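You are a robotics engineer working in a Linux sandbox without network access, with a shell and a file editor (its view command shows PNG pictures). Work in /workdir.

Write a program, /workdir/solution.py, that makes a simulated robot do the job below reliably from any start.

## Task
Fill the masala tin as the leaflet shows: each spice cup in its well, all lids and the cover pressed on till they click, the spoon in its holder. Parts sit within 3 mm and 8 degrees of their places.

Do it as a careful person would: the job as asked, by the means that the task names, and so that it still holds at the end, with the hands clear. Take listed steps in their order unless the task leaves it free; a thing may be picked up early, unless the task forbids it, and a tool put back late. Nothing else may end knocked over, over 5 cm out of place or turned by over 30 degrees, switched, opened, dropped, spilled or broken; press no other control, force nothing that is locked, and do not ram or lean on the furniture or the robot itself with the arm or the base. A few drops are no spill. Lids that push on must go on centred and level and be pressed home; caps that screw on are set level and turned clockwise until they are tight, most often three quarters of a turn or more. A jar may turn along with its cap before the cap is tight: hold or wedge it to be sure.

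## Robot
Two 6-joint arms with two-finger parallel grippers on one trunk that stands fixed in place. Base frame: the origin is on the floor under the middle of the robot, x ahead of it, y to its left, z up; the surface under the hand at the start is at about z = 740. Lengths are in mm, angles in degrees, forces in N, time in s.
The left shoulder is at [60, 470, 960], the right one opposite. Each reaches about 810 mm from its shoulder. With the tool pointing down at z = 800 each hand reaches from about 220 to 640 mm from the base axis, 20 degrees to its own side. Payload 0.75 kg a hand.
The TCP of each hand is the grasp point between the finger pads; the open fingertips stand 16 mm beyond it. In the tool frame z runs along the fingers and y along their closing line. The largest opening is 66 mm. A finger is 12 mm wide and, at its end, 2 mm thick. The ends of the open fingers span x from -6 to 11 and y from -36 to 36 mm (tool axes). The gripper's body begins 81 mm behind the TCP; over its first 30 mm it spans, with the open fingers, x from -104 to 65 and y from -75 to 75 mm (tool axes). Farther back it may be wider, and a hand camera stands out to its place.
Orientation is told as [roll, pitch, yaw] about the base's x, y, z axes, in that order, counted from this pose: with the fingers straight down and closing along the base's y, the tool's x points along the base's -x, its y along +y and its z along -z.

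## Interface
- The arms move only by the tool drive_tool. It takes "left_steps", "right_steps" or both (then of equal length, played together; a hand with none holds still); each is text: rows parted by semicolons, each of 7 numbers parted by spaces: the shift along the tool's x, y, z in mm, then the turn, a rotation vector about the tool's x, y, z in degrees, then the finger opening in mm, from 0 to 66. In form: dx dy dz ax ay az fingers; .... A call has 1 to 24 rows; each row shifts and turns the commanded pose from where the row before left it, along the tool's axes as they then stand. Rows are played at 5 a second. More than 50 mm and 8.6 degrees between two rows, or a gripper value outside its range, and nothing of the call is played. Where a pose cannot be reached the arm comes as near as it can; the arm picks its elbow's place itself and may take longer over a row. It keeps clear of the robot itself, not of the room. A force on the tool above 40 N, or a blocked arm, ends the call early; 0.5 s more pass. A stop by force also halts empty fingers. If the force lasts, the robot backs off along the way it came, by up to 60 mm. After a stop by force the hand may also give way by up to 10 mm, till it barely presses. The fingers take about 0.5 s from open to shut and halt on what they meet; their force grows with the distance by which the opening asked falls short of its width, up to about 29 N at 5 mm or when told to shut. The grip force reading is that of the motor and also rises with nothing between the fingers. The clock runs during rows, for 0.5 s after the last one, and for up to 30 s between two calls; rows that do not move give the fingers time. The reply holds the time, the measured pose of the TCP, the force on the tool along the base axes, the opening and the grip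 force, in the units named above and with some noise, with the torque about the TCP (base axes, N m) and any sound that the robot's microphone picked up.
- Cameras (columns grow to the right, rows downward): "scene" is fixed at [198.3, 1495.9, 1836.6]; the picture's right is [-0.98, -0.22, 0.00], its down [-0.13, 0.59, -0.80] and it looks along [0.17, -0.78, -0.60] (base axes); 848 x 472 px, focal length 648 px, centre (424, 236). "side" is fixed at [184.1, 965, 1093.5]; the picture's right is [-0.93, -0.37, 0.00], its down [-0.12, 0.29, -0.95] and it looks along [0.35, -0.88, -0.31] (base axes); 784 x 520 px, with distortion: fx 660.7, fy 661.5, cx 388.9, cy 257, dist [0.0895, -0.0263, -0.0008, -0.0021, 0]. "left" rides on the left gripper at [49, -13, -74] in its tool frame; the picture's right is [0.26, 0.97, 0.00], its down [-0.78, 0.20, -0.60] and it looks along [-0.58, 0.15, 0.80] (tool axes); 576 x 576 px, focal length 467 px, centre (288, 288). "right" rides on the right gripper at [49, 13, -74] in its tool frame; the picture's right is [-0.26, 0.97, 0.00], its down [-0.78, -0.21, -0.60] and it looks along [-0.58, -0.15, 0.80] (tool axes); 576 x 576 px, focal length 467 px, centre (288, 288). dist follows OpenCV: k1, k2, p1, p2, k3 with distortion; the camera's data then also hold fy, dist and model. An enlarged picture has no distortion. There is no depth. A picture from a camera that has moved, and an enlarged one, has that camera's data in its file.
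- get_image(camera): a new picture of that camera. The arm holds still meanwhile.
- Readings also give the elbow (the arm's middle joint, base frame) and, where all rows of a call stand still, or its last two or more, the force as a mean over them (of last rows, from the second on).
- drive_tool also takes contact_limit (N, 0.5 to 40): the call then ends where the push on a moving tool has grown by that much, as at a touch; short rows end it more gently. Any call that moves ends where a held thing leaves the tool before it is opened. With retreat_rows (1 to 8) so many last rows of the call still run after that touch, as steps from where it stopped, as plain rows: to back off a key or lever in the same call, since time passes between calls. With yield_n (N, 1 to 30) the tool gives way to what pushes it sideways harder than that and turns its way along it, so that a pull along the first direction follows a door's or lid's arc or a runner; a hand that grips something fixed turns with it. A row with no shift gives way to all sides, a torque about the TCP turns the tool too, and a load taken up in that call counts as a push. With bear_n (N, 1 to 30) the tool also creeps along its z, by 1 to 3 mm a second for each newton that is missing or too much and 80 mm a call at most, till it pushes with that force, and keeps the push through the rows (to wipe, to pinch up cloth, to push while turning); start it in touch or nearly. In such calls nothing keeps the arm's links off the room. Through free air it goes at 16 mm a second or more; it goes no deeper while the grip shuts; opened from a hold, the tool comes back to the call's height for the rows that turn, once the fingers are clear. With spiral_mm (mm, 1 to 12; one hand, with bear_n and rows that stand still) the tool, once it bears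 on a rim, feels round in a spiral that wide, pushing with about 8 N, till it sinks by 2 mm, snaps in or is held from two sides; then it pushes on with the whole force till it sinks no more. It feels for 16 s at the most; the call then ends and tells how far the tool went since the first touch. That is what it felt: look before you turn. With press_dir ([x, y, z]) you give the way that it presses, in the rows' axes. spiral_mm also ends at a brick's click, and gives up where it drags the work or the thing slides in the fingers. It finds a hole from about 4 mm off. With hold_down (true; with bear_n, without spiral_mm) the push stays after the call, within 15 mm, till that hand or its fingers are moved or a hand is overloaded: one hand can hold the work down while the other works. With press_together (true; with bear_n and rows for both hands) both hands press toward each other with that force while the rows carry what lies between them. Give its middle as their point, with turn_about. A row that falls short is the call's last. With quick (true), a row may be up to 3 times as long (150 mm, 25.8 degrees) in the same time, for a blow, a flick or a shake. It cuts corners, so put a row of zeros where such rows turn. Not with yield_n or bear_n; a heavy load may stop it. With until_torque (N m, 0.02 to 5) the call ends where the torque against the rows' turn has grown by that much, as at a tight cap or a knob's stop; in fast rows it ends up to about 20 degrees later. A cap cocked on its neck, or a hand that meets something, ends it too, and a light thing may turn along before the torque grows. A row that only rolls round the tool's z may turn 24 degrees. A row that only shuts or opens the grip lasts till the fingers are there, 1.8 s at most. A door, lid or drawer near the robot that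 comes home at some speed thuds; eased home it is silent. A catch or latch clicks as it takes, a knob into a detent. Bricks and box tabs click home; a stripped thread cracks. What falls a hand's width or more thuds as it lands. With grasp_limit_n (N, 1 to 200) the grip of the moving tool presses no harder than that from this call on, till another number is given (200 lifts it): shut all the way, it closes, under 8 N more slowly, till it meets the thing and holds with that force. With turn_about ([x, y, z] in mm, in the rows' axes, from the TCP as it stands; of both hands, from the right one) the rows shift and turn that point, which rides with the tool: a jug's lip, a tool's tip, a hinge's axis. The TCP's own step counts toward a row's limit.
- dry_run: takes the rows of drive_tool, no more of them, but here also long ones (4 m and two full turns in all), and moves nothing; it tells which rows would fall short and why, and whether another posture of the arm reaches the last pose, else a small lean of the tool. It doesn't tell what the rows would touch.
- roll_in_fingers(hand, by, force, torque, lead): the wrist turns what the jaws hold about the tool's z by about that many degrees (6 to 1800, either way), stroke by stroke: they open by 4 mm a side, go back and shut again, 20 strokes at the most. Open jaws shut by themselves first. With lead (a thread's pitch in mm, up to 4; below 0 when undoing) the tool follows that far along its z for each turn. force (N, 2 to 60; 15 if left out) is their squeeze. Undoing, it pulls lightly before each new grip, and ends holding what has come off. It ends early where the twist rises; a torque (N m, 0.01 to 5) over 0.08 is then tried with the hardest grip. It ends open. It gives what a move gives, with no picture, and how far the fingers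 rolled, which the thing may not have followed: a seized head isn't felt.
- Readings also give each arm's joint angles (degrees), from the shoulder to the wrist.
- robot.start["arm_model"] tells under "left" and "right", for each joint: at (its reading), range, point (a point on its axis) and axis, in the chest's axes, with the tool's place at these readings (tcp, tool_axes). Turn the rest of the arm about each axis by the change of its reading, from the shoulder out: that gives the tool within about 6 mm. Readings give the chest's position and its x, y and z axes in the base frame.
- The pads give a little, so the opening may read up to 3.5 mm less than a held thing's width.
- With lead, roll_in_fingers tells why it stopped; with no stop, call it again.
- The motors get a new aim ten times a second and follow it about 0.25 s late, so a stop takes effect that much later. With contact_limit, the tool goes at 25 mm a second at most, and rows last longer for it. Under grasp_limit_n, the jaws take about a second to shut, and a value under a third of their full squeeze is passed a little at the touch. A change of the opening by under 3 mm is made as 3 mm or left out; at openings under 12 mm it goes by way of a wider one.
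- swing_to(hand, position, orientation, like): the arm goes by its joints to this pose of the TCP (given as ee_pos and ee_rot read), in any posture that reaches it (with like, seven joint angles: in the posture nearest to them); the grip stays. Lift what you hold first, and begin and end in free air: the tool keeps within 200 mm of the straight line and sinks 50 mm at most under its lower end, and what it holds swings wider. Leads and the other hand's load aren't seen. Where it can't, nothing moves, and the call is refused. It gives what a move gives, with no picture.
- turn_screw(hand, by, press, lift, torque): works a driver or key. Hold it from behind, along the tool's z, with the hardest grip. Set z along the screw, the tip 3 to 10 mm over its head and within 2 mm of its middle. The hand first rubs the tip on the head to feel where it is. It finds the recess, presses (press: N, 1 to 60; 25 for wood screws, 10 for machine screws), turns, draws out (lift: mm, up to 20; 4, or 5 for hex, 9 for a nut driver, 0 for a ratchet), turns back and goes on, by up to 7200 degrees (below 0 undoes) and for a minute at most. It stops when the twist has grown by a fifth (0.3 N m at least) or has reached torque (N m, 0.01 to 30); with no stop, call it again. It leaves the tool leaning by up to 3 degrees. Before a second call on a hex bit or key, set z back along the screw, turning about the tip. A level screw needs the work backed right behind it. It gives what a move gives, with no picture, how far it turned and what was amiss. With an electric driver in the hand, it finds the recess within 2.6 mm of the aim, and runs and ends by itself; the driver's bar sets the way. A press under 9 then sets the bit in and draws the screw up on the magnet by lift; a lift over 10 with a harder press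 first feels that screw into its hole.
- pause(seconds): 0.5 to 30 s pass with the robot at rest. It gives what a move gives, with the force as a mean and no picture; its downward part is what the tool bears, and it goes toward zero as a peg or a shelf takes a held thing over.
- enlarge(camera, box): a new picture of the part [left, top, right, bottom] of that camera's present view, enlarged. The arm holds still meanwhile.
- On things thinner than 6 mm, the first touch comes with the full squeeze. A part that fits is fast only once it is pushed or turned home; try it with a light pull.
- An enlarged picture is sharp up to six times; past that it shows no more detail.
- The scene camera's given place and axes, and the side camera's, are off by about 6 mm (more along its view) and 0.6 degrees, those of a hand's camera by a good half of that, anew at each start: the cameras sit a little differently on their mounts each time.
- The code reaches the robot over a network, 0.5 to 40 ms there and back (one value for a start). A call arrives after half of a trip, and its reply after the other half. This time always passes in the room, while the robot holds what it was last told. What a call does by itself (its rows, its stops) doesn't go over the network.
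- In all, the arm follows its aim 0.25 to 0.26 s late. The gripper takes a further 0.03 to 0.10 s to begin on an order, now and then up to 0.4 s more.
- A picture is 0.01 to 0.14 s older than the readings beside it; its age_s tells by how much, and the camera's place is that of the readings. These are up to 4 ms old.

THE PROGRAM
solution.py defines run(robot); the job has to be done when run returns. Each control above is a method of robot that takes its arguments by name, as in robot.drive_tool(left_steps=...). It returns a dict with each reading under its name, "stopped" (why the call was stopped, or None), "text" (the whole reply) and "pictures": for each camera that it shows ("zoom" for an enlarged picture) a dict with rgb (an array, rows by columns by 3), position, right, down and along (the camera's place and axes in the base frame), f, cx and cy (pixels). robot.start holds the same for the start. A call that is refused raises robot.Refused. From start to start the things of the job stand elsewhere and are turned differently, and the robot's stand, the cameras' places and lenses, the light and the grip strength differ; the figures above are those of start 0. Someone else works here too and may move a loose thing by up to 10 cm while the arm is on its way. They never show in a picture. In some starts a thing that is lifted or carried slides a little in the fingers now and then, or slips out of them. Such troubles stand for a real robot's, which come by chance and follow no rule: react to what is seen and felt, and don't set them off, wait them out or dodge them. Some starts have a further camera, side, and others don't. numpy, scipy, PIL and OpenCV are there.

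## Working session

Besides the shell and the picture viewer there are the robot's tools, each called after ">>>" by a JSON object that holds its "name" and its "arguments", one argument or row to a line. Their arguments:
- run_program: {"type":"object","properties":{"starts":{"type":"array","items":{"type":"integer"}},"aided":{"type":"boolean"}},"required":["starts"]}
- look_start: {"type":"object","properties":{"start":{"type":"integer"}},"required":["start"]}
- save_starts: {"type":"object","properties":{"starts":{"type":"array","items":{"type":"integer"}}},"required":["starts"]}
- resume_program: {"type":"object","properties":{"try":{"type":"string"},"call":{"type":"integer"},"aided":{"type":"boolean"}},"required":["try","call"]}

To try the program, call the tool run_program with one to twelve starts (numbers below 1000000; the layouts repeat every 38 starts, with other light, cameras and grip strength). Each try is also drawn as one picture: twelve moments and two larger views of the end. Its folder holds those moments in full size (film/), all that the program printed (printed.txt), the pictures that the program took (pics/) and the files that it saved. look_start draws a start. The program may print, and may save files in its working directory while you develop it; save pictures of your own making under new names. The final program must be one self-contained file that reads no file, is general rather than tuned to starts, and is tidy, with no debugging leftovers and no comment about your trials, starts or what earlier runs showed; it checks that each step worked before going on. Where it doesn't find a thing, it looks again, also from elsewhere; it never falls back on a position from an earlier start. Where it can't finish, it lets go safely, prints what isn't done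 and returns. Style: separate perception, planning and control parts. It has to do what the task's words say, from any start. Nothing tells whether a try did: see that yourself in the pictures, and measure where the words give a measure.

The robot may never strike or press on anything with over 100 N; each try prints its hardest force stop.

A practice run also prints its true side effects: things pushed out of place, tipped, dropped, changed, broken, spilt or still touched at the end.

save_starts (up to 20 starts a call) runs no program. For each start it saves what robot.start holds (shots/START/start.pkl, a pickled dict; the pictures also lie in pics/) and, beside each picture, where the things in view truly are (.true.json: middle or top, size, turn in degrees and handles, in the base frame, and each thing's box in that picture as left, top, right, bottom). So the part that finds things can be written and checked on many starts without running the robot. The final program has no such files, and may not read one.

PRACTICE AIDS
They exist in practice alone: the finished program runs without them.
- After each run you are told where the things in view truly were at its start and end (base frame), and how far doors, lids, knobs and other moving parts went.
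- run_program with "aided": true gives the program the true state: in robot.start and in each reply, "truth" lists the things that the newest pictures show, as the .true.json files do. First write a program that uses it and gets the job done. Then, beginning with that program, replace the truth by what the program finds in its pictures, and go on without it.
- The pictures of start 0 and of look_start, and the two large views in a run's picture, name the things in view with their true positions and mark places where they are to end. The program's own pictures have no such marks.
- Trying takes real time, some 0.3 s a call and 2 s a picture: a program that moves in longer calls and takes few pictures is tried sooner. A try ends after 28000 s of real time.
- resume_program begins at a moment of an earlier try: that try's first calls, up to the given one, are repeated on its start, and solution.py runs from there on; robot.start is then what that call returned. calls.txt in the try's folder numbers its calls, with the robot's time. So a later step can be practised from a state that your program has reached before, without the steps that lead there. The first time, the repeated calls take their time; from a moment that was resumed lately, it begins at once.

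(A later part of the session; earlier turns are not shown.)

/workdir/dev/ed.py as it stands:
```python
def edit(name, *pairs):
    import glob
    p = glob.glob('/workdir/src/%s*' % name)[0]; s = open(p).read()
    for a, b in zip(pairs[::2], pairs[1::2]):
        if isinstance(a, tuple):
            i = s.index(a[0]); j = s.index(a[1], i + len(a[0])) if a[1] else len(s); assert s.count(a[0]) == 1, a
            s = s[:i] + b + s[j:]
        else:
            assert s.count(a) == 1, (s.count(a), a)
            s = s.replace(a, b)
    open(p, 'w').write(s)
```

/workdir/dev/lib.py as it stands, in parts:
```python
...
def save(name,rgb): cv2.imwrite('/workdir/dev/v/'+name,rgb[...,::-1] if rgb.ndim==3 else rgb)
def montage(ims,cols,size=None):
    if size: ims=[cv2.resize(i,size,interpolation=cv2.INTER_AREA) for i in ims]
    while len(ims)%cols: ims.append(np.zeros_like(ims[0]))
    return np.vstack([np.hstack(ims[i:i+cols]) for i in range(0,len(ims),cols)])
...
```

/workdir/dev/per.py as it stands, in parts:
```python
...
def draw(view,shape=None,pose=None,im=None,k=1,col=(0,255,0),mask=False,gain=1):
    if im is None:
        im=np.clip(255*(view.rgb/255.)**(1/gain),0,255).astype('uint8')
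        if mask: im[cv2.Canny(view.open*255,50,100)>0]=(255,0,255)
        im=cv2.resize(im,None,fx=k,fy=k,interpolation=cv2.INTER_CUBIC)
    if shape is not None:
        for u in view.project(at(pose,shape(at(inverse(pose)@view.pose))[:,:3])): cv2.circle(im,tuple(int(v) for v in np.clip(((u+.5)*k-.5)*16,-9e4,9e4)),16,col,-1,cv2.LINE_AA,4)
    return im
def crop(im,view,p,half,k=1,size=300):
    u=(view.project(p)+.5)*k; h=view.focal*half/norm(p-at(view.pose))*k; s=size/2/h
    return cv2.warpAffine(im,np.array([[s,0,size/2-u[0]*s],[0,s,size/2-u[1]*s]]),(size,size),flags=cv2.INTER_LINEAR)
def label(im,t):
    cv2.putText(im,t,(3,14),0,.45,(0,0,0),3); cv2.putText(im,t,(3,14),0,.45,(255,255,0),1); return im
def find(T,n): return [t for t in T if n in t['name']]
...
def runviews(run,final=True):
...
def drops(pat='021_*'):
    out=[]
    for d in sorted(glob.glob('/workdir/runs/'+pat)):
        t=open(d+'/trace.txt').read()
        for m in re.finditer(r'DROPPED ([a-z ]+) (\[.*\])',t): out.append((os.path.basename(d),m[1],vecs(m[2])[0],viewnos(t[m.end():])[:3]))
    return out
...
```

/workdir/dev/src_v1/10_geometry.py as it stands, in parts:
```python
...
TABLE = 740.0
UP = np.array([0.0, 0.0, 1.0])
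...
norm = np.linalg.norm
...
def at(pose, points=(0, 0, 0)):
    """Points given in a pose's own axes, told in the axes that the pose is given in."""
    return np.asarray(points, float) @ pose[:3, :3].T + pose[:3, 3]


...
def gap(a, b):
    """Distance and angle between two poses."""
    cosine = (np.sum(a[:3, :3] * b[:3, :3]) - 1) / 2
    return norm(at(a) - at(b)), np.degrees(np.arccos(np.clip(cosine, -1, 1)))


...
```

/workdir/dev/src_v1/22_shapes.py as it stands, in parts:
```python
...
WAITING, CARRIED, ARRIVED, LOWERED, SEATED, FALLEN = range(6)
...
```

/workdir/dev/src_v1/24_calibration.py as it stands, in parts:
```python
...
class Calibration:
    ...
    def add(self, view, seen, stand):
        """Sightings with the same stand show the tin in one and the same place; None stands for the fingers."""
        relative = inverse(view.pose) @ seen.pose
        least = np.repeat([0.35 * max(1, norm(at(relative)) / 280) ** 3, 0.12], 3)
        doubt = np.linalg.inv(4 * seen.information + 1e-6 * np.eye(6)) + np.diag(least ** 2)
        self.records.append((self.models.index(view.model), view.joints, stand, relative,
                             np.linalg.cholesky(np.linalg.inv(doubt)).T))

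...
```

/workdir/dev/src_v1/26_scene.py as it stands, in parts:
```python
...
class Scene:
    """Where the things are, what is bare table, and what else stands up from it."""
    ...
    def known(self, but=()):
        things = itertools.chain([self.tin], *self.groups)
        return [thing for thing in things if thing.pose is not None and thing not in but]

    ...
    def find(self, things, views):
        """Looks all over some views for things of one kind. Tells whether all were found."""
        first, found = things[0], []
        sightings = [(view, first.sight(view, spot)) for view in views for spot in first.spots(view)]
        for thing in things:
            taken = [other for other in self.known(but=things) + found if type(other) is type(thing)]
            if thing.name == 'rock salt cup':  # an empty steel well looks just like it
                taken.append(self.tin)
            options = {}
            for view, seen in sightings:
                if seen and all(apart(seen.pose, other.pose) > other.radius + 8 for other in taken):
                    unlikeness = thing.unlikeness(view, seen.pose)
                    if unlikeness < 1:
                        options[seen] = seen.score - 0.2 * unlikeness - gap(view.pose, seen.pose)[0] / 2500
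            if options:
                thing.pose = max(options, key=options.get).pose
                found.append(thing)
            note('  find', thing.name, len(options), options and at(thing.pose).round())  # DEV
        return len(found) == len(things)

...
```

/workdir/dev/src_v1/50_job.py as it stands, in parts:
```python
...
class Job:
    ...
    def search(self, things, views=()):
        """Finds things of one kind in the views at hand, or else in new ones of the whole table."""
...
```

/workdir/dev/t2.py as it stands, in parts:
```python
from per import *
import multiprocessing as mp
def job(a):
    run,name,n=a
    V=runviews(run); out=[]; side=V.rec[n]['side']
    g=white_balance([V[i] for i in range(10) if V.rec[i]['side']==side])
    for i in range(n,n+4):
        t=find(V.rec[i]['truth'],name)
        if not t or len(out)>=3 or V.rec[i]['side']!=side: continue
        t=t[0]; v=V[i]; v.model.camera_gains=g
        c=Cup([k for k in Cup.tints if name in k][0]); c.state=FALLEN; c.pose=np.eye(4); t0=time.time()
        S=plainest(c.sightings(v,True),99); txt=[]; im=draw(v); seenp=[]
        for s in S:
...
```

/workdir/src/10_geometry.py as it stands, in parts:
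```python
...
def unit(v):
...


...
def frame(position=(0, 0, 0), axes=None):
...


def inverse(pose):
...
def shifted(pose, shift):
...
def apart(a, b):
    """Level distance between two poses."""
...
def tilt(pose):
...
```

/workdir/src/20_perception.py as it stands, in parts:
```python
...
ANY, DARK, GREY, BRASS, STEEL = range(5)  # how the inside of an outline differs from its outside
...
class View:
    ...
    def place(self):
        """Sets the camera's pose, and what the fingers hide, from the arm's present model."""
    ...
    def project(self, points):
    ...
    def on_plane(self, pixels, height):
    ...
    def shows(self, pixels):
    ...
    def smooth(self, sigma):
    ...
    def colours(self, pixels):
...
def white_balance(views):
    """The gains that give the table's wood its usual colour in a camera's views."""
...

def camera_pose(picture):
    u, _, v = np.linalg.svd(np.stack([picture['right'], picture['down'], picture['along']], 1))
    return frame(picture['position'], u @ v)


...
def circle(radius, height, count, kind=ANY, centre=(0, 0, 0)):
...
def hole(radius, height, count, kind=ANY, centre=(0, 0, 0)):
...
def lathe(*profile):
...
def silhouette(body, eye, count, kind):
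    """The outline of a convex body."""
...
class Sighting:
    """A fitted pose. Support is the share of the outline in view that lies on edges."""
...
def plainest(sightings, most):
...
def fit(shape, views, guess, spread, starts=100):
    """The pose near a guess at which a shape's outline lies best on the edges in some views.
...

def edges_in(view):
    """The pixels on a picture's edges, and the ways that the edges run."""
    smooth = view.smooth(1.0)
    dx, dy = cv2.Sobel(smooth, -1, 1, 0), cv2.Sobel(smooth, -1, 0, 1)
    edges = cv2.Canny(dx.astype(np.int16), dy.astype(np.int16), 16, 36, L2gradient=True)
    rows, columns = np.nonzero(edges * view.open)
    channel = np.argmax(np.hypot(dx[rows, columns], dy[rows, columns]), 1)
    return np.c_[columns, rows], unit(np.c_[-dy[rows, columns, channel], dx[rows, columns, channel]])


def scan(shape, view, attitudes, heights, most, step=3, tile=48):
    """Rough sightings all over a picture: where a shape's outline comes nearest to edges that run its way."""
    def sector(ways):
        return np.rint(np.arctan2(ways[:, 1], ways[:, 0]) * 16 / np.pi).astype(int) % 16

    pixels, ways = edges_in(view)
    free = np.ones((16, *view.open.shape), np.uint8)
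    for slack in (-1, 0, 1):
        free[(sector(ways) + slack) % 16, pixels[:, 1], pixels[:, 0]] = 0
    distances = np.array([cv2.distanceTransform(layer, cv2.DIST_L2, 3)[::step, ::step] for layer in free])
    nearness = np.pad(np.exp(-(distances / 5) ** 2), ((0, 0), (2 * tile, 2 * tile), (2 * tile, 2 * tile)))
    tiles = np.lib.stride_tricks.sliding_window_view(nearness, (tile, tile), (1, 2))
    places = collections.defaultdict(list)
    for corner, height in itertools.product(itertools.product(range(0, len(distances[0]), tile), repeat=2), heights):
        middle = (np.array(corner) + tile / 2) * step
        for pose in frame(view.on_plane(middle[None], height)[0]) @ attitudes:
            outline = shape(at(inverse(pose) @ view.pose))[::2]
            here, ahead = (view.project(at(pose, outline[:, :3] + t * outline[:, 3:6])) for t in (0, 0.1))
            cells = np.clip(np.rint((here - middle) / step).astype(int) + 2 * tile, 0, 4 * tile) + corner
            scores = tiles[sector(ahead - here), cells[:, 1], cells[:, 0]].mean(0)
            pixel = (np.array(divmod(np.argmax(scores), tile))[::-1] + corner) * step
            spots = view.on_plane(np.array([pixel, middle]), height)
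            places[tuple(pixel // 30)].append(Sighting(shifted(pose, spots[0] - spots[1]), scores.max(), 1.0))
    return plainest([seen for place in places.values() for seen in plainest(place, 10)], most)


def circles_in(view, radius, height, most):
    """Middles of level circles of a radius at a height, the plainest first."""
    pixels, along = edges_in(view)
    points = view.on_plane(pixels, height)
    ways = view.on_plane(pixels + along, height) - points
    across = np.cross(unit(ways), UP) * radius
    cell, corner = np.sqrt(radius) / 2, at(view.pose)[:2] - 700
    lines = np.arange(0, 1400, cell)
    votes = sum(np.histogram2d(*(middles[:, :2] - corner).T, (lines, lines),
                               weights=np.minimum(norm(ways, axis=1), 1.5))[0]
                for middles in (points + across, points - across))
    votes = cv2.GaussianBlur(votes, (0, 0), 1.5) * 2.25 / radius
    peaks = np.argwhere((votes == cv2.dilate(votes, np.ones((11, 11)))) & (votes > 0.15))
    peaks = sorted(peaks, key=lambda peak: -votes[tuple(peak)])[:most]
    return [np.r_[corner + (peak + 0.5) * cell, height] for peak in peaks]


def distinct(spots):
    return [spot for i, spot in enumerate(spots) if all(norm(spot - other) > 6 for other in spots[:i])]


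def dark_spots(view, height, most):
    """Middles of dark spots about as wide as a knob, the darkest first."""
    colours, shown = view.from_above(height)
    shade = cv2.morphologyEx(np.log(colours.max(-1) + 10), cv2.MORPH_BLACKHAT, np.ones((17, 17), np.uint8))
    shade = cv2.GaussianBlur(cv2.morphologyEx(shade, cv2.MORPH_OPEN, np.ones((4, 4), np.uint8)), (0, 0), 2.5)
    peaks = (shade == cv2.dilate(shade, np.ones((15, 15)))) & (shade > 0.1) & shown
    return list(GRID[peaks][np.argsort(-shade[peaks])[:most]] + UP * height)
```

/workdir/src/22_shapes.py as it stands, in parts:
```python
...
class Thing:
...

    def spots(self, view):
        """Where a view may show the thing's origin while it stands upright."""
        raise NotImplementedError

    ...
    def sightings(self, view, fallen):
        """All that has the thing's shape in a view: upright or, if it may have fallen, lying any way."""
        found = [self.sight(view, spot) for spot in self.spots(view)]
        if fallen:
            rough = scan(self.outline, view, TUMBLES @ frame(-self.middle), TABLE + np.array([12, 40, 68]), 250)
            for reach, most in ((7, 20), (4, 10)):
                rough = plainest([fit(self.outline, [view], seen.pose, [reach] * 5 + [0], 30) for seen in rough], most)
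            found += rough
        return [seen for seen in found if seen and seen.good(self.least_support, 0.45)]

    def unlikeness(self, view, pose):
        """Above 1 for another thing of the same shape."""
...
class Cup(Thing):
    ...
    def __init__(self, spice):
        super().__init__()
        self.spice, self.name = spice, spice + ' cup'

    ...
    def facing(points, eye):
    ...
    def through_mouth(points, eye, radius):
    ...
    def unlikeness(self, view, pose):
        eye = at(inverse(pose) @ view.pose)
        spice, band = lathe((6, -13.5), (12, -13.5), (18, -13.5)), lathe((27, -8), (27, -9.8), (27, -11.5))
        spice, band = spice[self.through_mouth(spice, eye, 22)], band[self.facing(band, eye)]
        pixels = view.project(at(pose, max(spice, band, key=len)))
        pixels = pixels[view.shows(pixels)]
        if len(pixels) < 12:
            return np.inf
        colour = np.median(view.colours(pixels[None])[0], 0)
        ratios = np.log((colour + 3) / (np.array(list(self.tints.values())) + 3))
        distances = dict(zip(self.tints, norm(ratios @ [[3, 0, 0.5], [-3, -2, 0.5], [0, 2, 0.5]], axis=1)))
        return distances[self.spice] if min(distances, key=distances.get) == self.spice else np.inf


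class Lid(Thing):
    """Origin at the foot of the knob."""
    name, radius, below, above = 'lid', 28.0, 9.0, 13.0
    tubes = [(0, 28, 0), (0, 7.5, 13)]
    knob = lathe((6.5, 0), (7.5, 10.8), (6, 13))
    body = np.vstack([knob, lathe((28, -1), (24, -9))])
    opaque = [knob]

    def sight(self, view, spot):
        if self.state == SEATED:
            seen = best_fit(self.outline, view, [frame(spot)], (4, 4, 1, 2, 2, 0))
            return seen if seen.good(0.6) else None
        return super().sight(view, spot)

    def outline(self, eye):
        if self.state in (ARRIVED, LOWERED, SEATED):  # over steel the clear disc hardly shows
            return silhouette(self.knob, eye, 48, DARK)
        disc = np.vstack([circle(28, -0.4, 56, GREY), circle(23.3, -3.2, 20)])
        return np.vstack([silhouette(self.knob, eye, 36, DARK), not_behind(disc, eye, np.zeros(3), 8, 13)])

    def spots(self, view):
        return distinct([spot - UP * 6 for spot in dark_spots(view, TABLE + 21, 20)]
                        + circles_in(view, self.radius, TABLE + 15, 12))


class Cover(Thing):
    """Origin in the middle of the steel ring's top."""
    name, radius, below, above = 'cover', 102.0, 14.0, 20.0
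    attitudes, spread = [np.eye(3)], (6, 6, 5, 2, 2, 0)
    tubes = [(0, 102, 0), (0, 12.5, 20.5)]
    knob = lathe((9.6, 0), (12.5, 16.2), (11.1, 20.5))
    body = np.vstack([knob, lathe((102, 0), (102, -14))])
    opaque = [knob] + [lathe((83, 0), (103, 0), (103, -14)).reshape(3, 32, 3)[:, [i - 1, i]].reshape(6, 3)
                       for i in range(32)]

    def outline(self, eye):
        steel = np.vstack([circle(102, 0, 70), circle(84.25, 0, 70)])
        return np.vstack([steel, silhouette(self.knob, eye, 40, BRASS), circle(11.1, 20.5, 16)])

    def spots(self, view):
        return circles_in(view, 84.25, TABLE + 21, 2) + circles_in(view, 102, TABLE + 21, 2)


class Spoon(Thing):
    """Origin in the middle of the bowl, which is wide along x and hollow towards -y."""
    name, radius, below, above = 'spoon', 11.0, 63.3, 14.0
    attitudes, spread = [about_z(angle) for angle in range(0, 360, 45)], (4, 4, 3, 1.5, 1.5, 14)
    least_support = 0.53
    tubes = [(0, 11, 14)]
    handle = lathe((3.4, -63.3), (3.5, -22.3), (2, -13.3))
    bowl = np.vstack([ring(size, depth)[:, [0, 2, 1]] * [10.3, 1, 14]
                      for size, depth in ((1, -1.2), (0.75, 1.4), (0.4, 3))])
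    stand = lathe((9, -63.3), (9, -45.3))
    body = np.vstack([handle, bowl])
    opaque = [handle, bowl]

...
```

```bash
cd /workdir/dev && cat > t.py <<'E'
from ed import edit
edit('20', ('def scan(', 'def circles_in'), '''def scan(thing, view, attitudes, heights, most, step=3, tile=48):
    """Rough sightings all over a picture: where a thing's outline meets edges that run its way, and its colour shows."""
    def sector(ways):
        return np.rint(np.arctan2(ways[:, 1], ways[:, 0]) * 16 / np.pi).astype(int) % 16

    def spread_over(corner, layers, pixels):
        cells = np.clip(np.rint(pixels / step - corner + 1.5 * tile).astype(int), 0, 4 * tile) + corner
        return tiles[layers, cells[:, 1], cells[:, 0]].sum(0) / (len(cells) + 3)

    pixels, ways = edges_in(view)
    free = np.ones((16, *view.open.shape), np.uint8)
    for slack in (-1, 0, 1):
        free[(sector(ways) + slack) % 16, pixels[:, 1], pixels[:, 0]] = 0
    misses = np.array([cv2.distanceTransform(layer, cv2.DIST_L2, 3) / 5 for layer in free]
                      + [off_colour(view.smooth(1.0) * view.model.camera_gains, thing.tint)], np.float32)
    merits = np.pad(np.exp(-misses[:, ::step, ::step] ** 2), [(0, 0)] + 2 * [(2 * tile, 2 * tile)])
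    tiles = np.lib.stride_tricks.sliding_window_view(merits, (tile, tile), (1, 2))
    places = collections.defaultdict(list)
    for *corner, height in itertools.product(*2 * [range(0, len(view.open) // step, tile)], heights):
        middle = (np.array(corner) + tile / 2) * step
        for pose in frame(view.on_plane(middle[None], height)[0]) @ attitudes:
            eye = at(inverse(pose) @ view.pose)
            outline, marks = thing.outline(eye)[::2], view.project(at(pose, thing.marks(eye)[::2]))
            here, ahead = (view.project(at(pose, outline[:, :3] + t * outline[:, 3:6])) for t in (0, 0.1))
            scores = spread_over(corner, sector(ahead - here), here) + 0.5 * spread_over(corner, -1, marks)
            pixel = (np.array(divmod(np.argmax(scores), tile))[::-1] + corner) * step
            spots = view.on_plane(np.array([pixel, middle]), height)
            places[tuple(pixel // 30)].append(Sighting(shifted(pose, spots[0] - spots[1]), scores.max(), 1.0))
    return plainest([seen for place in places.values() for seen in plainest(place, 10)], most)


''', 'def camera_pose(', '''def off_colour(colours, tint):
    """Below 1 for colours that may be a tint in light or shade."""
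    return norm(np.log((colours + 3) / np.add(tint, 3)) @ [[3, 0, 0.5], [-3, -2, 0.5], [0, 2, 0.5]], axis=-1)


def camera_pose(''')
edit('22', '''            rough = scan(self.outline, view, TUMBLES @ frame(-self.middle), TABLE + np.array([12, 40, 68]), 250)
            for reach, most in ((7, 20), (4, 10)):
                rough = plainest([fit(self.outline, [view], seen.pose, [reach] * 5 + [0], 30) for seen in rough], most)
''', '''            rough = scan(self, view, TUMBLES @ frame(-self.middle), TABLE + np.array([12, 40, 68]), 150)
            for reach in (7, 4):
                rough = [fit(self.outline, [view], seen.pose, [reach] * 5 + [0], 30) for seen in rough]
                rough = plainest([seen for seen in rough if self.unlikeness(view, seen.pose) < 1], 40)
''', ('        eye = at(inverse(pose) @ view.pose)\n        spice, band', '\n\nclass Lid'), '''        pixels = view.project(at(pose, self.marks(at(inverse(pose) @ view.pose))))
        pixels = pixels[view.shows(pixels)]
        if len(pixels) < 12:
            return np.inf
        colour = np.median(view.colours(pixels[None])[0], 0)
        own, least = off_colour(colour, self.tint), off_colour(colour, list(self.tints.values())).min()
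        return own if np.isclose(own, least) else np.inf
''', '''    def spots(self, view):
        return circles_in(view, 26.5''', '''    def marks(self, eye):
        spice, band = lathe((6, -13.5), (12, -13.5), (18, -13.5)), lathe((27, -8), (27, -9.8), (27, -11.5))
        return max(spice[self.through_mouth(spice, eye, 22)], band[self.facing(band, eye)], key=len)

    def spots(self, view):
        return circles_in(view, 26.5''', "self.spice, self.name = spice, spice + ' cup'", "self.name, self.tint = spice + ' cup', self.tints[spice]")
E
python t.py && OMP_NUM_THREADS=1 python t2.py
```

```text
12 turmeric 55 t63 (10s): 0.68/1.0 d3 t64 u0.5
12 turmeric 56 t63 (10s): 0.66/1.0 d5 t65 u0.5 | 0.61/1.0 d6 t64 u0.3 | 0.55/1.0 d25 t66 u0.2 | 0.54/1.0 d23 t88 u0.1
12 turmeric 57 t63 (10s): 0.66/1.0 d4 t64 u0.8 | 0.59/1.0 d10 t60 u0.6 | 0.52/1.0 d32 t97 u0.1 | 0.51/1.0 d25 t60 u0.7
12 rose 67 t55 (10s): 
12 rose 68 t55 (10s): 0.61/1.0 d3 t55 u0.1
12 rose 69 t55 (10s): 0.60/1.0 d3 t55 u0.9 | 0.54/1.0 d49 t62 u1.0 | 0.50/1.0 d59 t11 u0.4
18 cumin 58 t0 (10s): 0.70/1.0 d10 t50 u0.3 | 0.69/1.0 d4 t0 u0.2 | 0.60/1.0 d10 t39 u0.3 | 0.56/1.0 d28 t33 u0.3
18 cumin 59 t0 (10s): 0.76/0.5 d13 t18 u0.4 | 0.72/0.5 d27 t40 u0.4 | 0.68/0.6 d23 t19 u0.3 | 0.65/0.6 d21 t2 u0.3
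18 cumin 60 t0 (10s): 0.73/1.0 d12 t40 u0.3 | 0.70/1.0 d32 t31 u0.3 | 0.65/1.0 d5 t4 u0.2 | 0.64/1.0 d27 t58 u0.3
19 cumin 56 t53 (10s): 
19 cumin 57 t53 (10s): 0.62/0.8 d371 t149 u0.6 | 0.56/1.0 d276 t49 u0.8 | 0.55/0.6 d308 t166 u0.4 | 0.51/0.7 d309 t146 u0.4
19 cumin 58 t53 (10s): 0.74/1.0 d3 t54 u0.3 | 0.55/1.0 d33 t51 u0.3 | 0.51/1.0 d31 t61 u0.3
19 rose 62 t180 (10s): 0.50/0.5 d2 t17 uinf
19 rose 63 t180 (10s): 0.56/1.0 d6 t19 uinf
19 rose 64 t180 (10s): 
19 mustard 68 t90 (10s): 0.72/1.0 d4 t90 u0.5 | 0.55/1.0 d16 t92 u0.5
19 mustard 69 t90 (10s): 0.73/1.0 d4 t90 u0.3 | 0.61/1.0 d17 t93 u0.2 | 0.53/0.8 d355 t167 u0.7 | 0.51/0.8 d348 t175 u0.8
19 mustard 70 t90 (10s): 0.69/1.0 d3 t86 u0.5 | 0.62/1.0 d8 t88 u0.5 | 0.58/1.0 d16 t89 u0.5
20 rock salt 35 t0 (10s): 0.73/0.5 d159 t14 u0.6 | 0.67/0.6 d164 t30 u0.6 | 0.66/0.6 d162 t38 u0.6 | 0.66/1.0 d108 t7 u0.2
20 rock salt 36 t0 (10s): 0.80/0.9 d5 t0 u0.1 | 0.75/0.9 d14 t5 u0.1 | 0.68/0.9 d6 t14 u0.1 | 0.67/1.0 d134 t5 u0.7
20 rock salt 37 t0 (10s): 0.80/1.0 d134 t2 u0.2 | 0.78/1.0 d6 t0 u0.1 | 0.75/1.0 d107 t4 u0.3 | 0.73/1.0 d137 t2 u0.2
20 cumin 48 t90 (10s): 
20 cumin 49 t90 (10s): 0.60/1.0 d408 t62 u0.7 | 0.58/1.0 d237 t131 u0.3 | 0.57/1.0 d450 t62 u0.4 | 0.56/1.0 d390 t149 u0.6
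20 cumin 50 t90 (10s): 0.73/1.0 d6 t90 u0.2 | 0.61/1.0 d20 t91 u0.2 | 0.57/1.0 d32 t91 u0.2
22 cumin 57 t0 (10s): 0.68/1.0 d7 t17 u0.2 | 0.68/1.0 d8 t1 u0.2 | 0.52/1.0 d3 t23 u0.2
22 cumin 58 t0 (10s): 0.75/1.0 d14 t4 u0.3 | 0.73/1.0 d13 t18 u0.3 | 0.65/1.0 d7 t12 u0.3 | 0.58/1.0 d82 t154 u0.4
22 cumin 59 t0 (10s): 0.71/1.0 d15 t14 u0.3 | 0.68/1.0 d10 t6 u0.3 | 0.68/1.0 d14 t17 u0.3 | 0.61/1.0 d111 t158 u0.8
22 cumin 63 t90 (10s): 0.68/1.0 d4 t90 u0.2 | 0.67/1.0 d57 t178 u0.7 | 0.56/1.0 d12 t86 u0.1 | 0.54/1.0 d16 t89 u0.2
22 cumin 64 t90 (10s): 0.74/1.0 d6 t91 u0.2 | 0.70/1.0 d333 t60 u0.5 | 0.64/1.0 d334 t60 u0.6 | 0.61/1.0 d333 t46 u0.5
22 cumin 65 t90 (10s): 0.76/1.0 d6 t90 u0.3 | 0.72/1.0 d103 t175 u0.6 | 0.64/1.0 d11 t0 uinf | 0.63/1.0 d20 t90 u0.2
22 mustard 69 t74 (10s): 0.76/1.0 d4 t74 u0.4 | 0.54/1.0 d74 t90 u0.2
22 mustard 70 t74 (10s): 0.77/1.0 d5 t75 u0.2 | 0.62/1.0 d17 t75 u0.2 | 0.59/1.0 d79 t160 u0.7 | 0.57/0.8 d348 t150 u0.2
22 mustard 71 t74 (10s): 0.81/1.0 d5 t74 u0.1 | 0.69/1.0 d122 t176 u0.8 | 0.58/1.0 d135 t167 u0.3 | 0.58/1.0 d82 t157 u0.4
23 mustard 71 t58 (10s): 0.69/1.0 d3 t58 u0.5 | 0.65/1.0 d133 t174 u0.4 | 0.63/1.0 d70 t171 u0.5 | 0.55/1.0 d122 t167 u0.4
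23 mustard 72 t58 (10s): 0.78/1.0 d66 t177 u0.3 | 0.68/1.0 d5 t58 u0.5 | 0.62/0.8 d128 t151 u0.1 | 0.58/0.9 d371 t64 u0.7
23 mustard 73 t58 (10s): 0.65/1.0 d77 t163 u0.4 | 0.63/1.0 d74 t161 u0.4 | 0.63/1.0 d73 t161 u0.5 | 0.62/1.0 d69 t157 u0.4
t3 chilli 45 t90 (10s): 0.76/1.0 d5 t88 u0.6 | 0.65/1.0 d14 t92 u0.6 | 0.59/1.0 d24 t85 u0.5 | 0.58/1.0 d34 t82 u0.4
t3 chilli 46 t90 (10s): 0.73/1.0 d4 t89 u0.6 | 0.66/1.0 d12 t93 u0.6 | 0.63/1.0 d12 t94 u0.6 | 0.62/1.0 d25 t94 u0.6
t3 chilli 47 t90 (9s): 
```

```bash
cd /workdir/dev && python - <<'E'
from per import *
ims=[]; L=[]
for run,name,p,ns in drops():
    if 'cup' in name: continue
    V=runviews(run); k=0
    for i in range(ns[0],ns[0]+4):
        if i>=len(V): break
        for t in find(V.rec[i]['truth'],name):
            if t.get('tilt',0)>20 and norm(np.subtract(t['centre'],p)[:2])<130 and k<1:
                v=V[i]
                if not v.shows(v.project(np.array(t['centre']))[None])[0]: continue
                if any(r==run and norm(np.subtract(c,t['centre']))<5 for r,_,_,c in L): continue
                k+=1; L.append((run,name,i,t['centre'])); ims.append(label(crop(draw(v,gain=1.2),v,np.array(t['centre']),55,size=250),'%s %s %d t%d z%d'%(run[-2:],name,i,t['tilt'],t['centre'][2])))
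print(L)
save('z.png',montage(ims,7))
E
```

```text
[('021_start12', 'lid', 85, [464.0, -240.0, 758.0]), ('021_start12', 'spoon', 122, [608.0, 72.0, 744.0]), ('021_start18', 'spoon', 118, [540.0, 125.0, 749.0]), ('021_start19', 'lid', 74, [492.0, 284.0, 766.0]), ('021_start19', 'lid', 88, [462.0, 56.0, 768.0]), ('021_start19', 'lid', 104, [348.0, -85.0, 776.0]), ('021_start19', 'spoon', 116, [318.0, 0.0, 758.0]), ('021_start20', 'lid', 68, [425.0, 52.0, 755.0]), ('021_start20', 'lid', 74, [382.0, 15.0, 755.0]), ('021_start20', 'lid', 86, [372.0, -33.0, 755.0]), ('021_start20', 'lid', 98, [454.0, 30.0, 758.0]), ('021_start20', 'spoon', 104, [560.0, 96.0, 744.0]), ('021_start22', 'lid', 111, [453.0, 180.0, 758.0]), ('021_start22', 'spoon', 117, [361.0, 153.0, 744.0]), ('021_start23', 'spoon', 119, [295.0, 29.0, 755.0])]
```

View /workdir/dev/v/z.png

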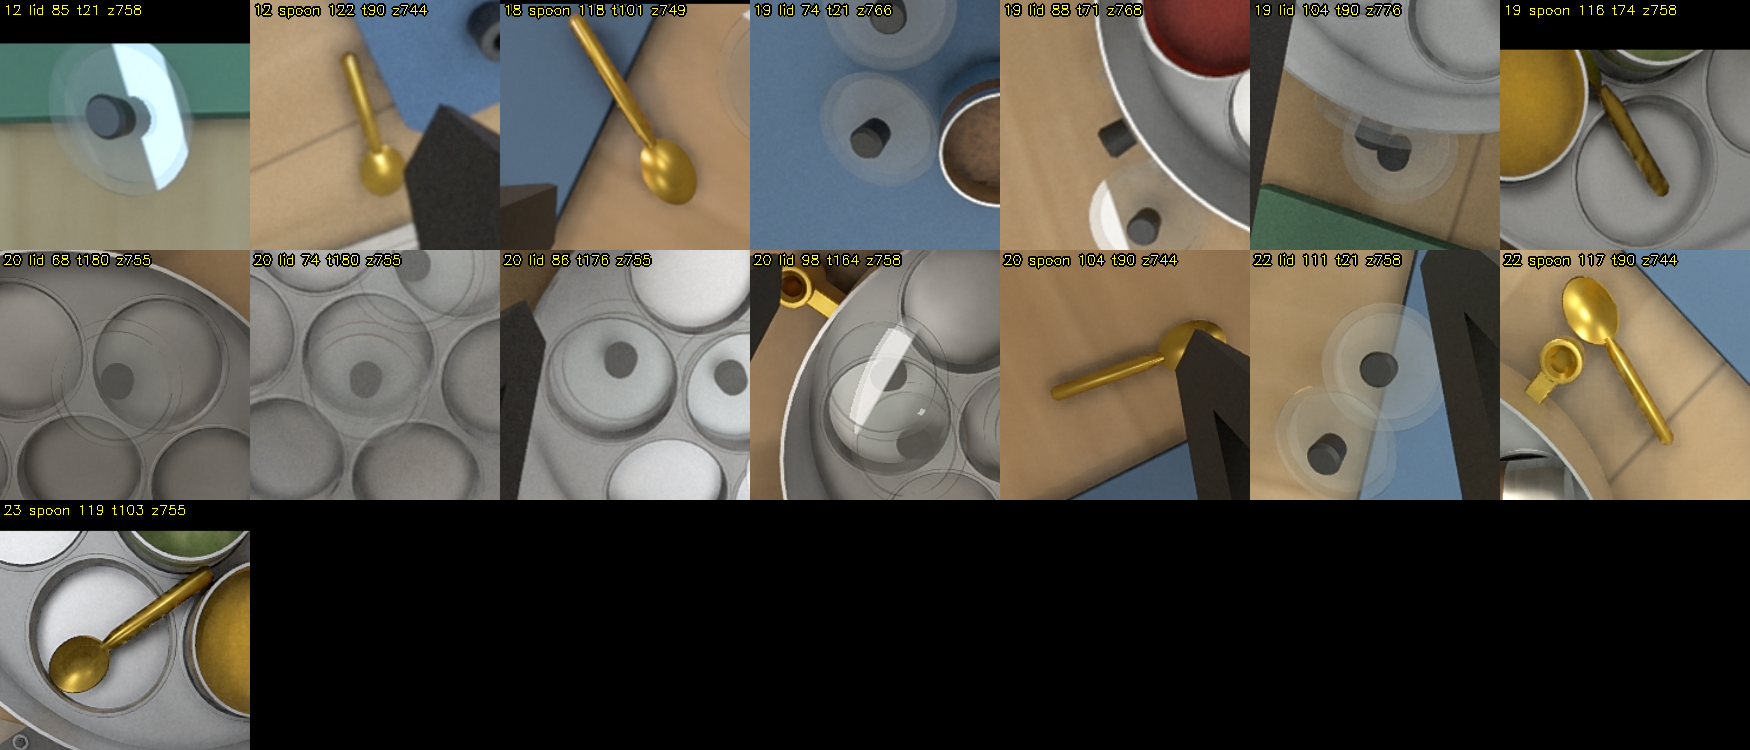

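```bash
cd /workdir/dev && cat > t.py <<'E'
from ed import edit
edit('22', '''            for reach in (7, 4):
                rough = [fit(self.outline, [view], seen.pose, [reach] * 5 + [0], 30) for seen in rough]
                rough = plainest([seen for seen in rough if self.unlikeness(view, seen.pose) < 1], 40)
''', '''            for reach in (7, 4):
                rough = [fit(self.outline, [view], seen.pose, [reach] * 5 + [0], 30) for seen in rough]
                rough = plainest([seen for seen in rough if self.unlikeness(view, seen.pose) < 1
                                  and at(seen.pose, self.body)[:, 2].min() > TABLE - 12], 80)
                rough = [rough[i] for i in distinct([at(seen.pose, [UP * 30, -UP * 30]) for seen in rough])][:16]
''', '''    def spots(self, view):
        """Where a view may''', '''    def marks(self, eye):
        """Points that show the thing's tint."""
        return (self.opaque[0][::4] + self.opaque[0].mean(0)) / 2

    def spots(self, view):
        """Where a view may''',
 "    name, radius, below, above = 'lid', 28.0, 9.0, 13.0\n", "    name, radius, below, above = 'lid', 28.0, 9.0, 13.0\n    tint = (65, 65, 66)\n",
 "    name, radius, below, above = 'cover', 102.0, 14.0, 20.0\n", "    name, radius, below, above = 'cover', 102.0, 14.0, 20.0\n    tint = (140, 105, 35)\n",
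 "    name, radius, below, above = 'spoon', 11.0, 63.3, 14.0\n", "    name, radius, below, above = 'spoon', 11.0, 63.3, 14.0\n    tint = Cover.tint\n",
'''        disc = np.vstack([circle(28, -0.4, 56, GREY), circle(23.3, -3.2, 20)])
''', '''        edge = circle(28, -0.4, 36) if self.state == FALLEN else circle(28, -0.4, 56, GREY)
        disc = np.vstack([edge, circle(23.3, -3.2, 20)])
''', '''        return distinct([spot - UP * 6 for spot in dark_spots(view, TABLE + 21, 20)]
                        + circles_in(view, self.radius, TABLE + 15, 12))
''', '''        knobs = [spot - UP * 6 for spot in dark_spots(view, TABLE + 21, 20)]
        spots = knobs + circles_in(view, self.radius, TABLE + 15, 12)
        return [spots[i] for i in distinct(spots)]
''')
edit('20', ('def distinct(', 'def dark_spots'), '''def distinct(spots):
    """The indices of the spots that don't repeat an earlier one."""
    return [i for i, spot in enumerate(spots) if all(norm(spot - other) > 6 for other in spots[:i])]


''', 'def edges_in(', '''def borne_out(shape, views, pose):
    """A pose's support in all the views that show its place."""
    sightings = [fit(shape, [view], pose, (2.5, 2.5, 2.5, 2.5, 2.5, 0), 18) for view in views]
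    return np.average([0.4] + [seen.support for seen in sightings],
                      weights=[0.7] + [seen.share ** 2 for seen in sightings])


def edges_in(''')
edit('26', ('        first, found = things[0], []', '            if options:'), '''        found, fallen = [], things[0].state == FALLEN
        sightings = [(view, seen) for view in views for seen in things[0].sightings(view, fallen)]
        for thing in things:
            taken = [other for other in self.known(but=things) + found if type(other) is type(thing)]
            if thing.name == 'rock salt cup' and not fallen:  # from one side an empty steel well looks just like it
                taken.append(self.tin)
            options = {}
            for view, seen in sightings:
                unlikeness = thing.unlikeness(view, seen.pose)
                if unlikeness >= 1:
                    continue
                if fallen:
                    middle = at(seen.pose, thing.middle)
                    if all(norm(middle - at(other.pose, other.middle)) > 14 for other in taken):
                        options[seen] = borne_out(thing.outline, views, seen.pose) - 0.1 * unlikeness
                elif all(apart(seen.pose, other.pose) > other.radius + 8 for other in taken):
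                    options[seen] = seen.score - 0.2 * unlikeness - gap(view.pose, seen.pose)[0] / 2500
            self.options = options  # DEV
''')
E
python t.py && cat > t2.py <<'E'
from per import *
import multiprocessing as mp, sys
import per
per.note=lambda *a:None
def job(a):
    run,name,p,ns=a
    V=runviews(run); side=V.rec[ns[0]]['side']
    g=white_balance([V[i] for i in range(10) if V.rec[i]['side']==side])
    views=[V[i] for i in ns]
    for v in views: v.model.camera_gains=g
    sc=Scene(); T=[]
    for i in ns[::-1]:
        for t in V.rec[i]['truth']:
            if 'centre' in t and not any(o['name']==t['name'] and ('lid' not in t['name'] or norm(np.subtract(o['centre'],t['centre']))<6) for o in T): T.append(t)
    key={'lid':'cup lid','cover':'cover','spoon':'spoon'}.get(name,name.split()[0])
    ts=sorted(find(T,key),key=lambda t:norm(np.subtract(t['centre'],p)[:2]))
    if name=='lid':
        thing=sc.lids[0]
        for l,t in zip(sc.lids[1:],ts[1:]): l.pose=frame(np.array(t['centre'])-l.middle)
    elif 'cup' in name:
        for c in sc.cups.values():
            t=find(T,c.name.split()[0])
            if c.name==name: thing=c
            elif t: c.pose=frame(np.array(t[0]['centre'])-c.middle)
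    else: thing=getattr(sc,name)
    thing.state=FALLEN; thing.pose=frame(p); ok=sc.find([thing],views)
    t=ts[0] if ts else dict(centre=p,tilt=-1)
    o=sorted(sc.options.items(),key=lambda e:-e[1]); o=[o[i] for i in distinct([at(s.pose,[UP*15,-UP*15])/2 for s,_ in o])][:3]
    im=None
    if o:
        s=o[0][0]; v=max(views,key=lambda v:fit(thing.outline,[v],s.pose,(2,2,2,2,2,0),12).score); im=label(crop(draw(v,thing.outline,s.pose),v,at(s.pose,thing.middle),thing.radius+35,size=200),'%s %s %d'%(run[-2:],name,ns[0]))
    return '%s %s %d t%d: '%(run[-2:],name,ns[0],t['tilt'])+' | '.join('%.2f d%.0f t%.0f'%(v,norm(at(s.pose,thing.middle)-t['centre']),tilt(s.pose)) for s,v in o),im
if __name__=='__main__':
    D=[d for d in drops() if re.search(sys.argv[1],d[1])][::int(sys.argv[2])]; ims=[]
    with mp.Pool(2) as p:
        for o,im in p.imap(job,D): print(o,flush=True); ims+=[im] if im is not None else []
    save('z.png',montage(ims,8))
E
OMP_NUM_THREADS=1 timeout 570 python t2.py 'cup' 1
```

```text
12 turmeric cup 55 t63: 0.57 d5 t65 | 0.57 d6 t64 | 0.44 d25 t66
12 cumin cup 61 t0: 0.54 d4 t1 | 0.54 d6 t10 | 0.52 d17 t4
12 rose petal cup 67 t55: 0.54 d3 t55 | 0.37 d59 t11
12 mustard cup 73 t0: 0.62 d4 t0 | 0.61 d17 t7 | 0.51 d126 t177
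18 turmeric cup 52 t0: 0.60 d5 t0 | 0.48 d19 t5 | 0.47 d15 t24
18 cumin cup 58 t0: 0.56 d5 t1 | 0.49 d10 t50 | 0.48 d12 t40
18 rose petal cup 64 t16: 0.51 d7 t15 | 0.51 d6 t15 | 0.47 d11 t31
18 mustard cup 70 t0: 0.65 d6 t8 | 0.59 d17 t2 | 0.46 d80 t5
19 chilli cup 44 t0: 0.60 d15 t3 | 0.56 d3 t0 | 0.30 d44 t154
19 turmeric cup 50 t0: 0.61 d3 t0 | 0.58 d13 t12 | 0.49 d12 t27
19 cumin cup 56 t53: 0.59 d3 t54 | 0.44 d371 t149 | 0.41 d308 t166
19 rose petal cup 62 t180: 
19 mustard cup 68 t90: 0.62 d4 t90 | 0.52 d17 t93 | 0.37 d348 t175
20 cardamom cup 29 t0: 0.63 d8 t17 | 0.63 d5 t1 | 0.62 d16 t2
20 rock salt cup 35 t0: 0.68 d5 t0 | 0.58 d14 t5 | 0.57 d134 t2
20 chilli cup 41 t90: 
20 cumin cup 48 t90: 0.55 d6 t90 | 0.51 d19 t91 | 0.47 d418 t88
20 mustard cup 56 t0: 0.65 d5 t0 | 0.61 d14 t10 | 0.44 d83 t135
22 cumin cup 57 t0: 0.61 d14 t4 | 0.40 d82 t154
22 rose petal cup 63 t0: 0.59 d5 t1 | 0.56 d8 t11 | 0.52 d14 t4
22 mustard cup 69 t74: 0.69 d5 t74 | 0.53 d122 t176 | 0.52 d17 t75
23 cumin cup 59 t0: 0.65 d3 t0 | 0.64 d19 t1 | 0.60 d6 t31
23 rose petal cup 65 t0: 0.65 d11 t10 | 0.64 d3 t10 | 0.50 d11 t27
23 mustard cup 71 t58: 0.57 d3 t58 | 0.52 d67 t132 | 0.51 d73 t125
```

```bash
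cd /workdir/dev && cat > t.py <<'E'
from ed import edit
edit('22', ('        if self.state != FALLEN:\n            return np.vstack([circle(27', '    @staticmethod\n    def facing'), '''        if self.state != FALLEN or unit(eye)[2] > 0.75:
            parts += [circle(27, 0, 40, STEEL), hole(25.8, 0, 40, STEEL)]
        if self.state == FALLEN:
            rim, foot, sides = circle(27, 0, 40), circle(25.2, -35.8, 40), silhouette(self.body, eye, 48, ANY)
            parts += [rim[self.facing(rim, eye) | (eye[2] > 0)], sides[np.abs(sides[:, 5]) > 0.5],
                      foot[self.facing(foot, eye) | (eye[2] < -self.below)]]
        return np.vstack(parts)

''')
E
python t.py && OMP_NUM_THREADS=1 timeout 570 python t2.py 'cup' 1
```

```text
12 turmeric cup 55 t63: 0.57 d5 t65 | 0.57 d6 t64 | 0.44 d25 t66
12 cumin cup 61 t0: 0.56 d4 t1 | 0.38 d13 t57
12 rose petal cup 67 t55: 0.53 d3 t55
12 mustard cup 73 t0: 0.60 d9 t7 | 0.51 d126 t177 | 0.36 d121 t135
18 turmeric cup 52 t0: 0.59 d5 t0 | 0.45 d13 t45
18 cumin cup 58 t0: 0.58 d4 t0 | 0.44 d261 t146 | 0.43 d17 t65
18 rose petal cup 64 t16: 0.48 d5 t16
18 mustard cup 70 t0: 0.62 d6 t9 | 0.42 d63 t157 | 0.34 d67 t149
19 chilli cup 44 t0: 0.62 d3 t1 | 0.30 d44 t154
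19 turmeric cup 50 t0: 0.64 d3 t1 | 0.43 d11 t36 | 0.41 d16 t51
19 cumin cup 56 t53: 0.59 d3 t54 | 0.44 d371 t149 | 0.41 d308 t166
19 rose petal cup 62 t180: 
19 mustard cup 68 t90: 0.62 d4 t90 | 0.52 d17 t93 | 0.37 d348 t175
20 cardamom cup 29 t0: 0.69 d4 t0 | 0.43 d312 t15 | 0.41 d16 t68
20 rock salt cup 35 t0: 0.70 d5 t0 | 0.52 d10 t49 | 0.39 d151 t7
20 chilli cup 41 t90: 
20 cumin cup 48 t90: 0.55 d6 t90 | 0.44 d396 t130 | 0.43 d383 t148
20 mustard cup 56 t0: 0.69 d5 t0 | 0.44 d83 t135 | 0.44 d83 t137
22 cumin cup 57 t0: 0.69 d4 t0 | 0.40 d82 t154
22 rose petal cup 63 t0: 0.63 d4 t0 | 0.43 d18 t23 | 0.41 d18 t31
22 mustard cup 69 t74: 0.69 d5 t74 | 0.53 d122 t176 | 0.52 d17 t75
23 cumin cup 59 t0: 0.71 d3 t0 | 0.56 d10 t49 | 0.52 d14 t52
23 rose petal cup 65 t0: 0.72 d2 t1
23 mustard cup 71 t58: 0.56 d3 t58 | 0.52 d67 t132 | 0.51 d73 t125
```

```bash
cd /workdir/dev && OMP_NUM_THREADS=1 timeout 570 python t2.py 'lid' 2
```

```text
12 lid 79 t0: 0.62 d5 t0 | 0.54 d415 t72 | 0.51 d370 t72
12 lid 91 t0: 0.60 d6 t3 | 0.53 d324 t141 | 0.53 d292 t97
12 lid 103 t11: 0.57 d6 t15 | 0.48 d468 t13 | 0.46 d384 t138
12 lid 115 t0: 0.63 d5 t1 | 0.54 d383 t80 | 0.52 d339 t80
18 lid 82 t0: 0.69 d6 t1 | 0.51 d337 t125 | 0.51 d342 t86
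18 lid 94 t0: 0.58 d6 t2 | 0.50 d9 t146
18 lid 106 t0: 0.62 d6 t3 | 0.50 d310 t2 | 0.46 d132 t145
19 lid 74 t0: 0.65 d6 t1 | 0.51 d256 t91 | 0.50 d354 t169
19 lid 86 t71: 0.52 d10 t71 | 0.48 d206 t82 | 0.47 d196 t45
19 lid 98 t71: 0.55 d245 t1 | 0.52 d13 t70 | 0.50 d3 t71
19 lid 110 t0: 0.61 d6 t2 | 0.54 d306 t80 | 0.54 d375 t140
20 lid 68 t180: 0.56 d7 t172 | 0.49 d329 t90 | 0.48 d327 t141
20 lid 80 t0: 0.63 d6 t1 | 0.53 d468 t151 | 0.53 d520 t151
20 lid 92 t176: 0.62 d7 t174 | 0.53 d13 t2 | 0.51 d6 t22
22 lid 75 t0: 0.72 d5 t0 | 0.49 d295 t124 | 0.49 d7 t165
22 lid 87 t0: 0.70 d3 t1 | 0.53 d361 t3 | 0.51 d299 t99
22 lid 99 t0: 0.65 d6 t2 | 0.52 d441 t137 | 0.51 d8 t157
22 lid 111 t21: 0.61 d5 t20 | 0.48 d207 t4 | 0.47 d204 t82
23 lid 83 t0: 0.66 d4 t3 | 0.58 d430 t72 | 0.55 d387 t73
23 lid 95 t0: 0.69 d2 t1 | 0.51 d11 t173 | 0.51 d10 t5
23 lid 107 t0: 0.67 d2 t1 | 0.50 d16 t169 | 0.49 d342 t78
```

```bash
cd /workdir/dev && OMP_NUM_THREADS=1 timeout 570 python t2.py 'spoon|cover' 1
```

```text
12 spoon 121 t90: 0.60 d306 t120 | 0.59 d274 t62 | 0.58 d354 t60
12 cover 127 t-1: 0.75 d139 t1 | 0.60 d144 t180 | 0.55 d262 t140
18 spoon 118 t101: 0.58 d6 t97 | 0.56 d381 t58 | 0.55 d485 t54
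18 cover 124 t-1: 0.79 d129 t4 | 0.62 d133 t177 | 0.58 d202 t137
19 spoon 116 t74: 0.57 d7 t60 | 0.54 d13 t49 | 0.52 d184 t31
19 cover 122 t-1: 0.78 d138 t0 | 0.59 d142 t180 | 0.49 d235 t137
20 spoon 104 t90: 0.64 d6 t86 | 0.63 d440 t70 | 0.62 d11 t80
20 cover 110 t-1: 0.75 d139 t1 | 0.57 d143 t180 | 0.55 d300 t142
22 spoon 117 t90: 0.68 d5 t101 | 0.57 d42 t3 | 0.57 d67 t177
22 cover 123 t-1: 0.70 d117 t17 | 0.57 d119 t163 | 0.54 d214 t133
23 spoon 119 t103: 0.65 d4 t102 | 0.52 d26 t77 | 0.52 d39 t0
23 cover 125 t-1: 0.76 d131 t10 | 0.60 d135 t170 | 0.56 d185 t134
```

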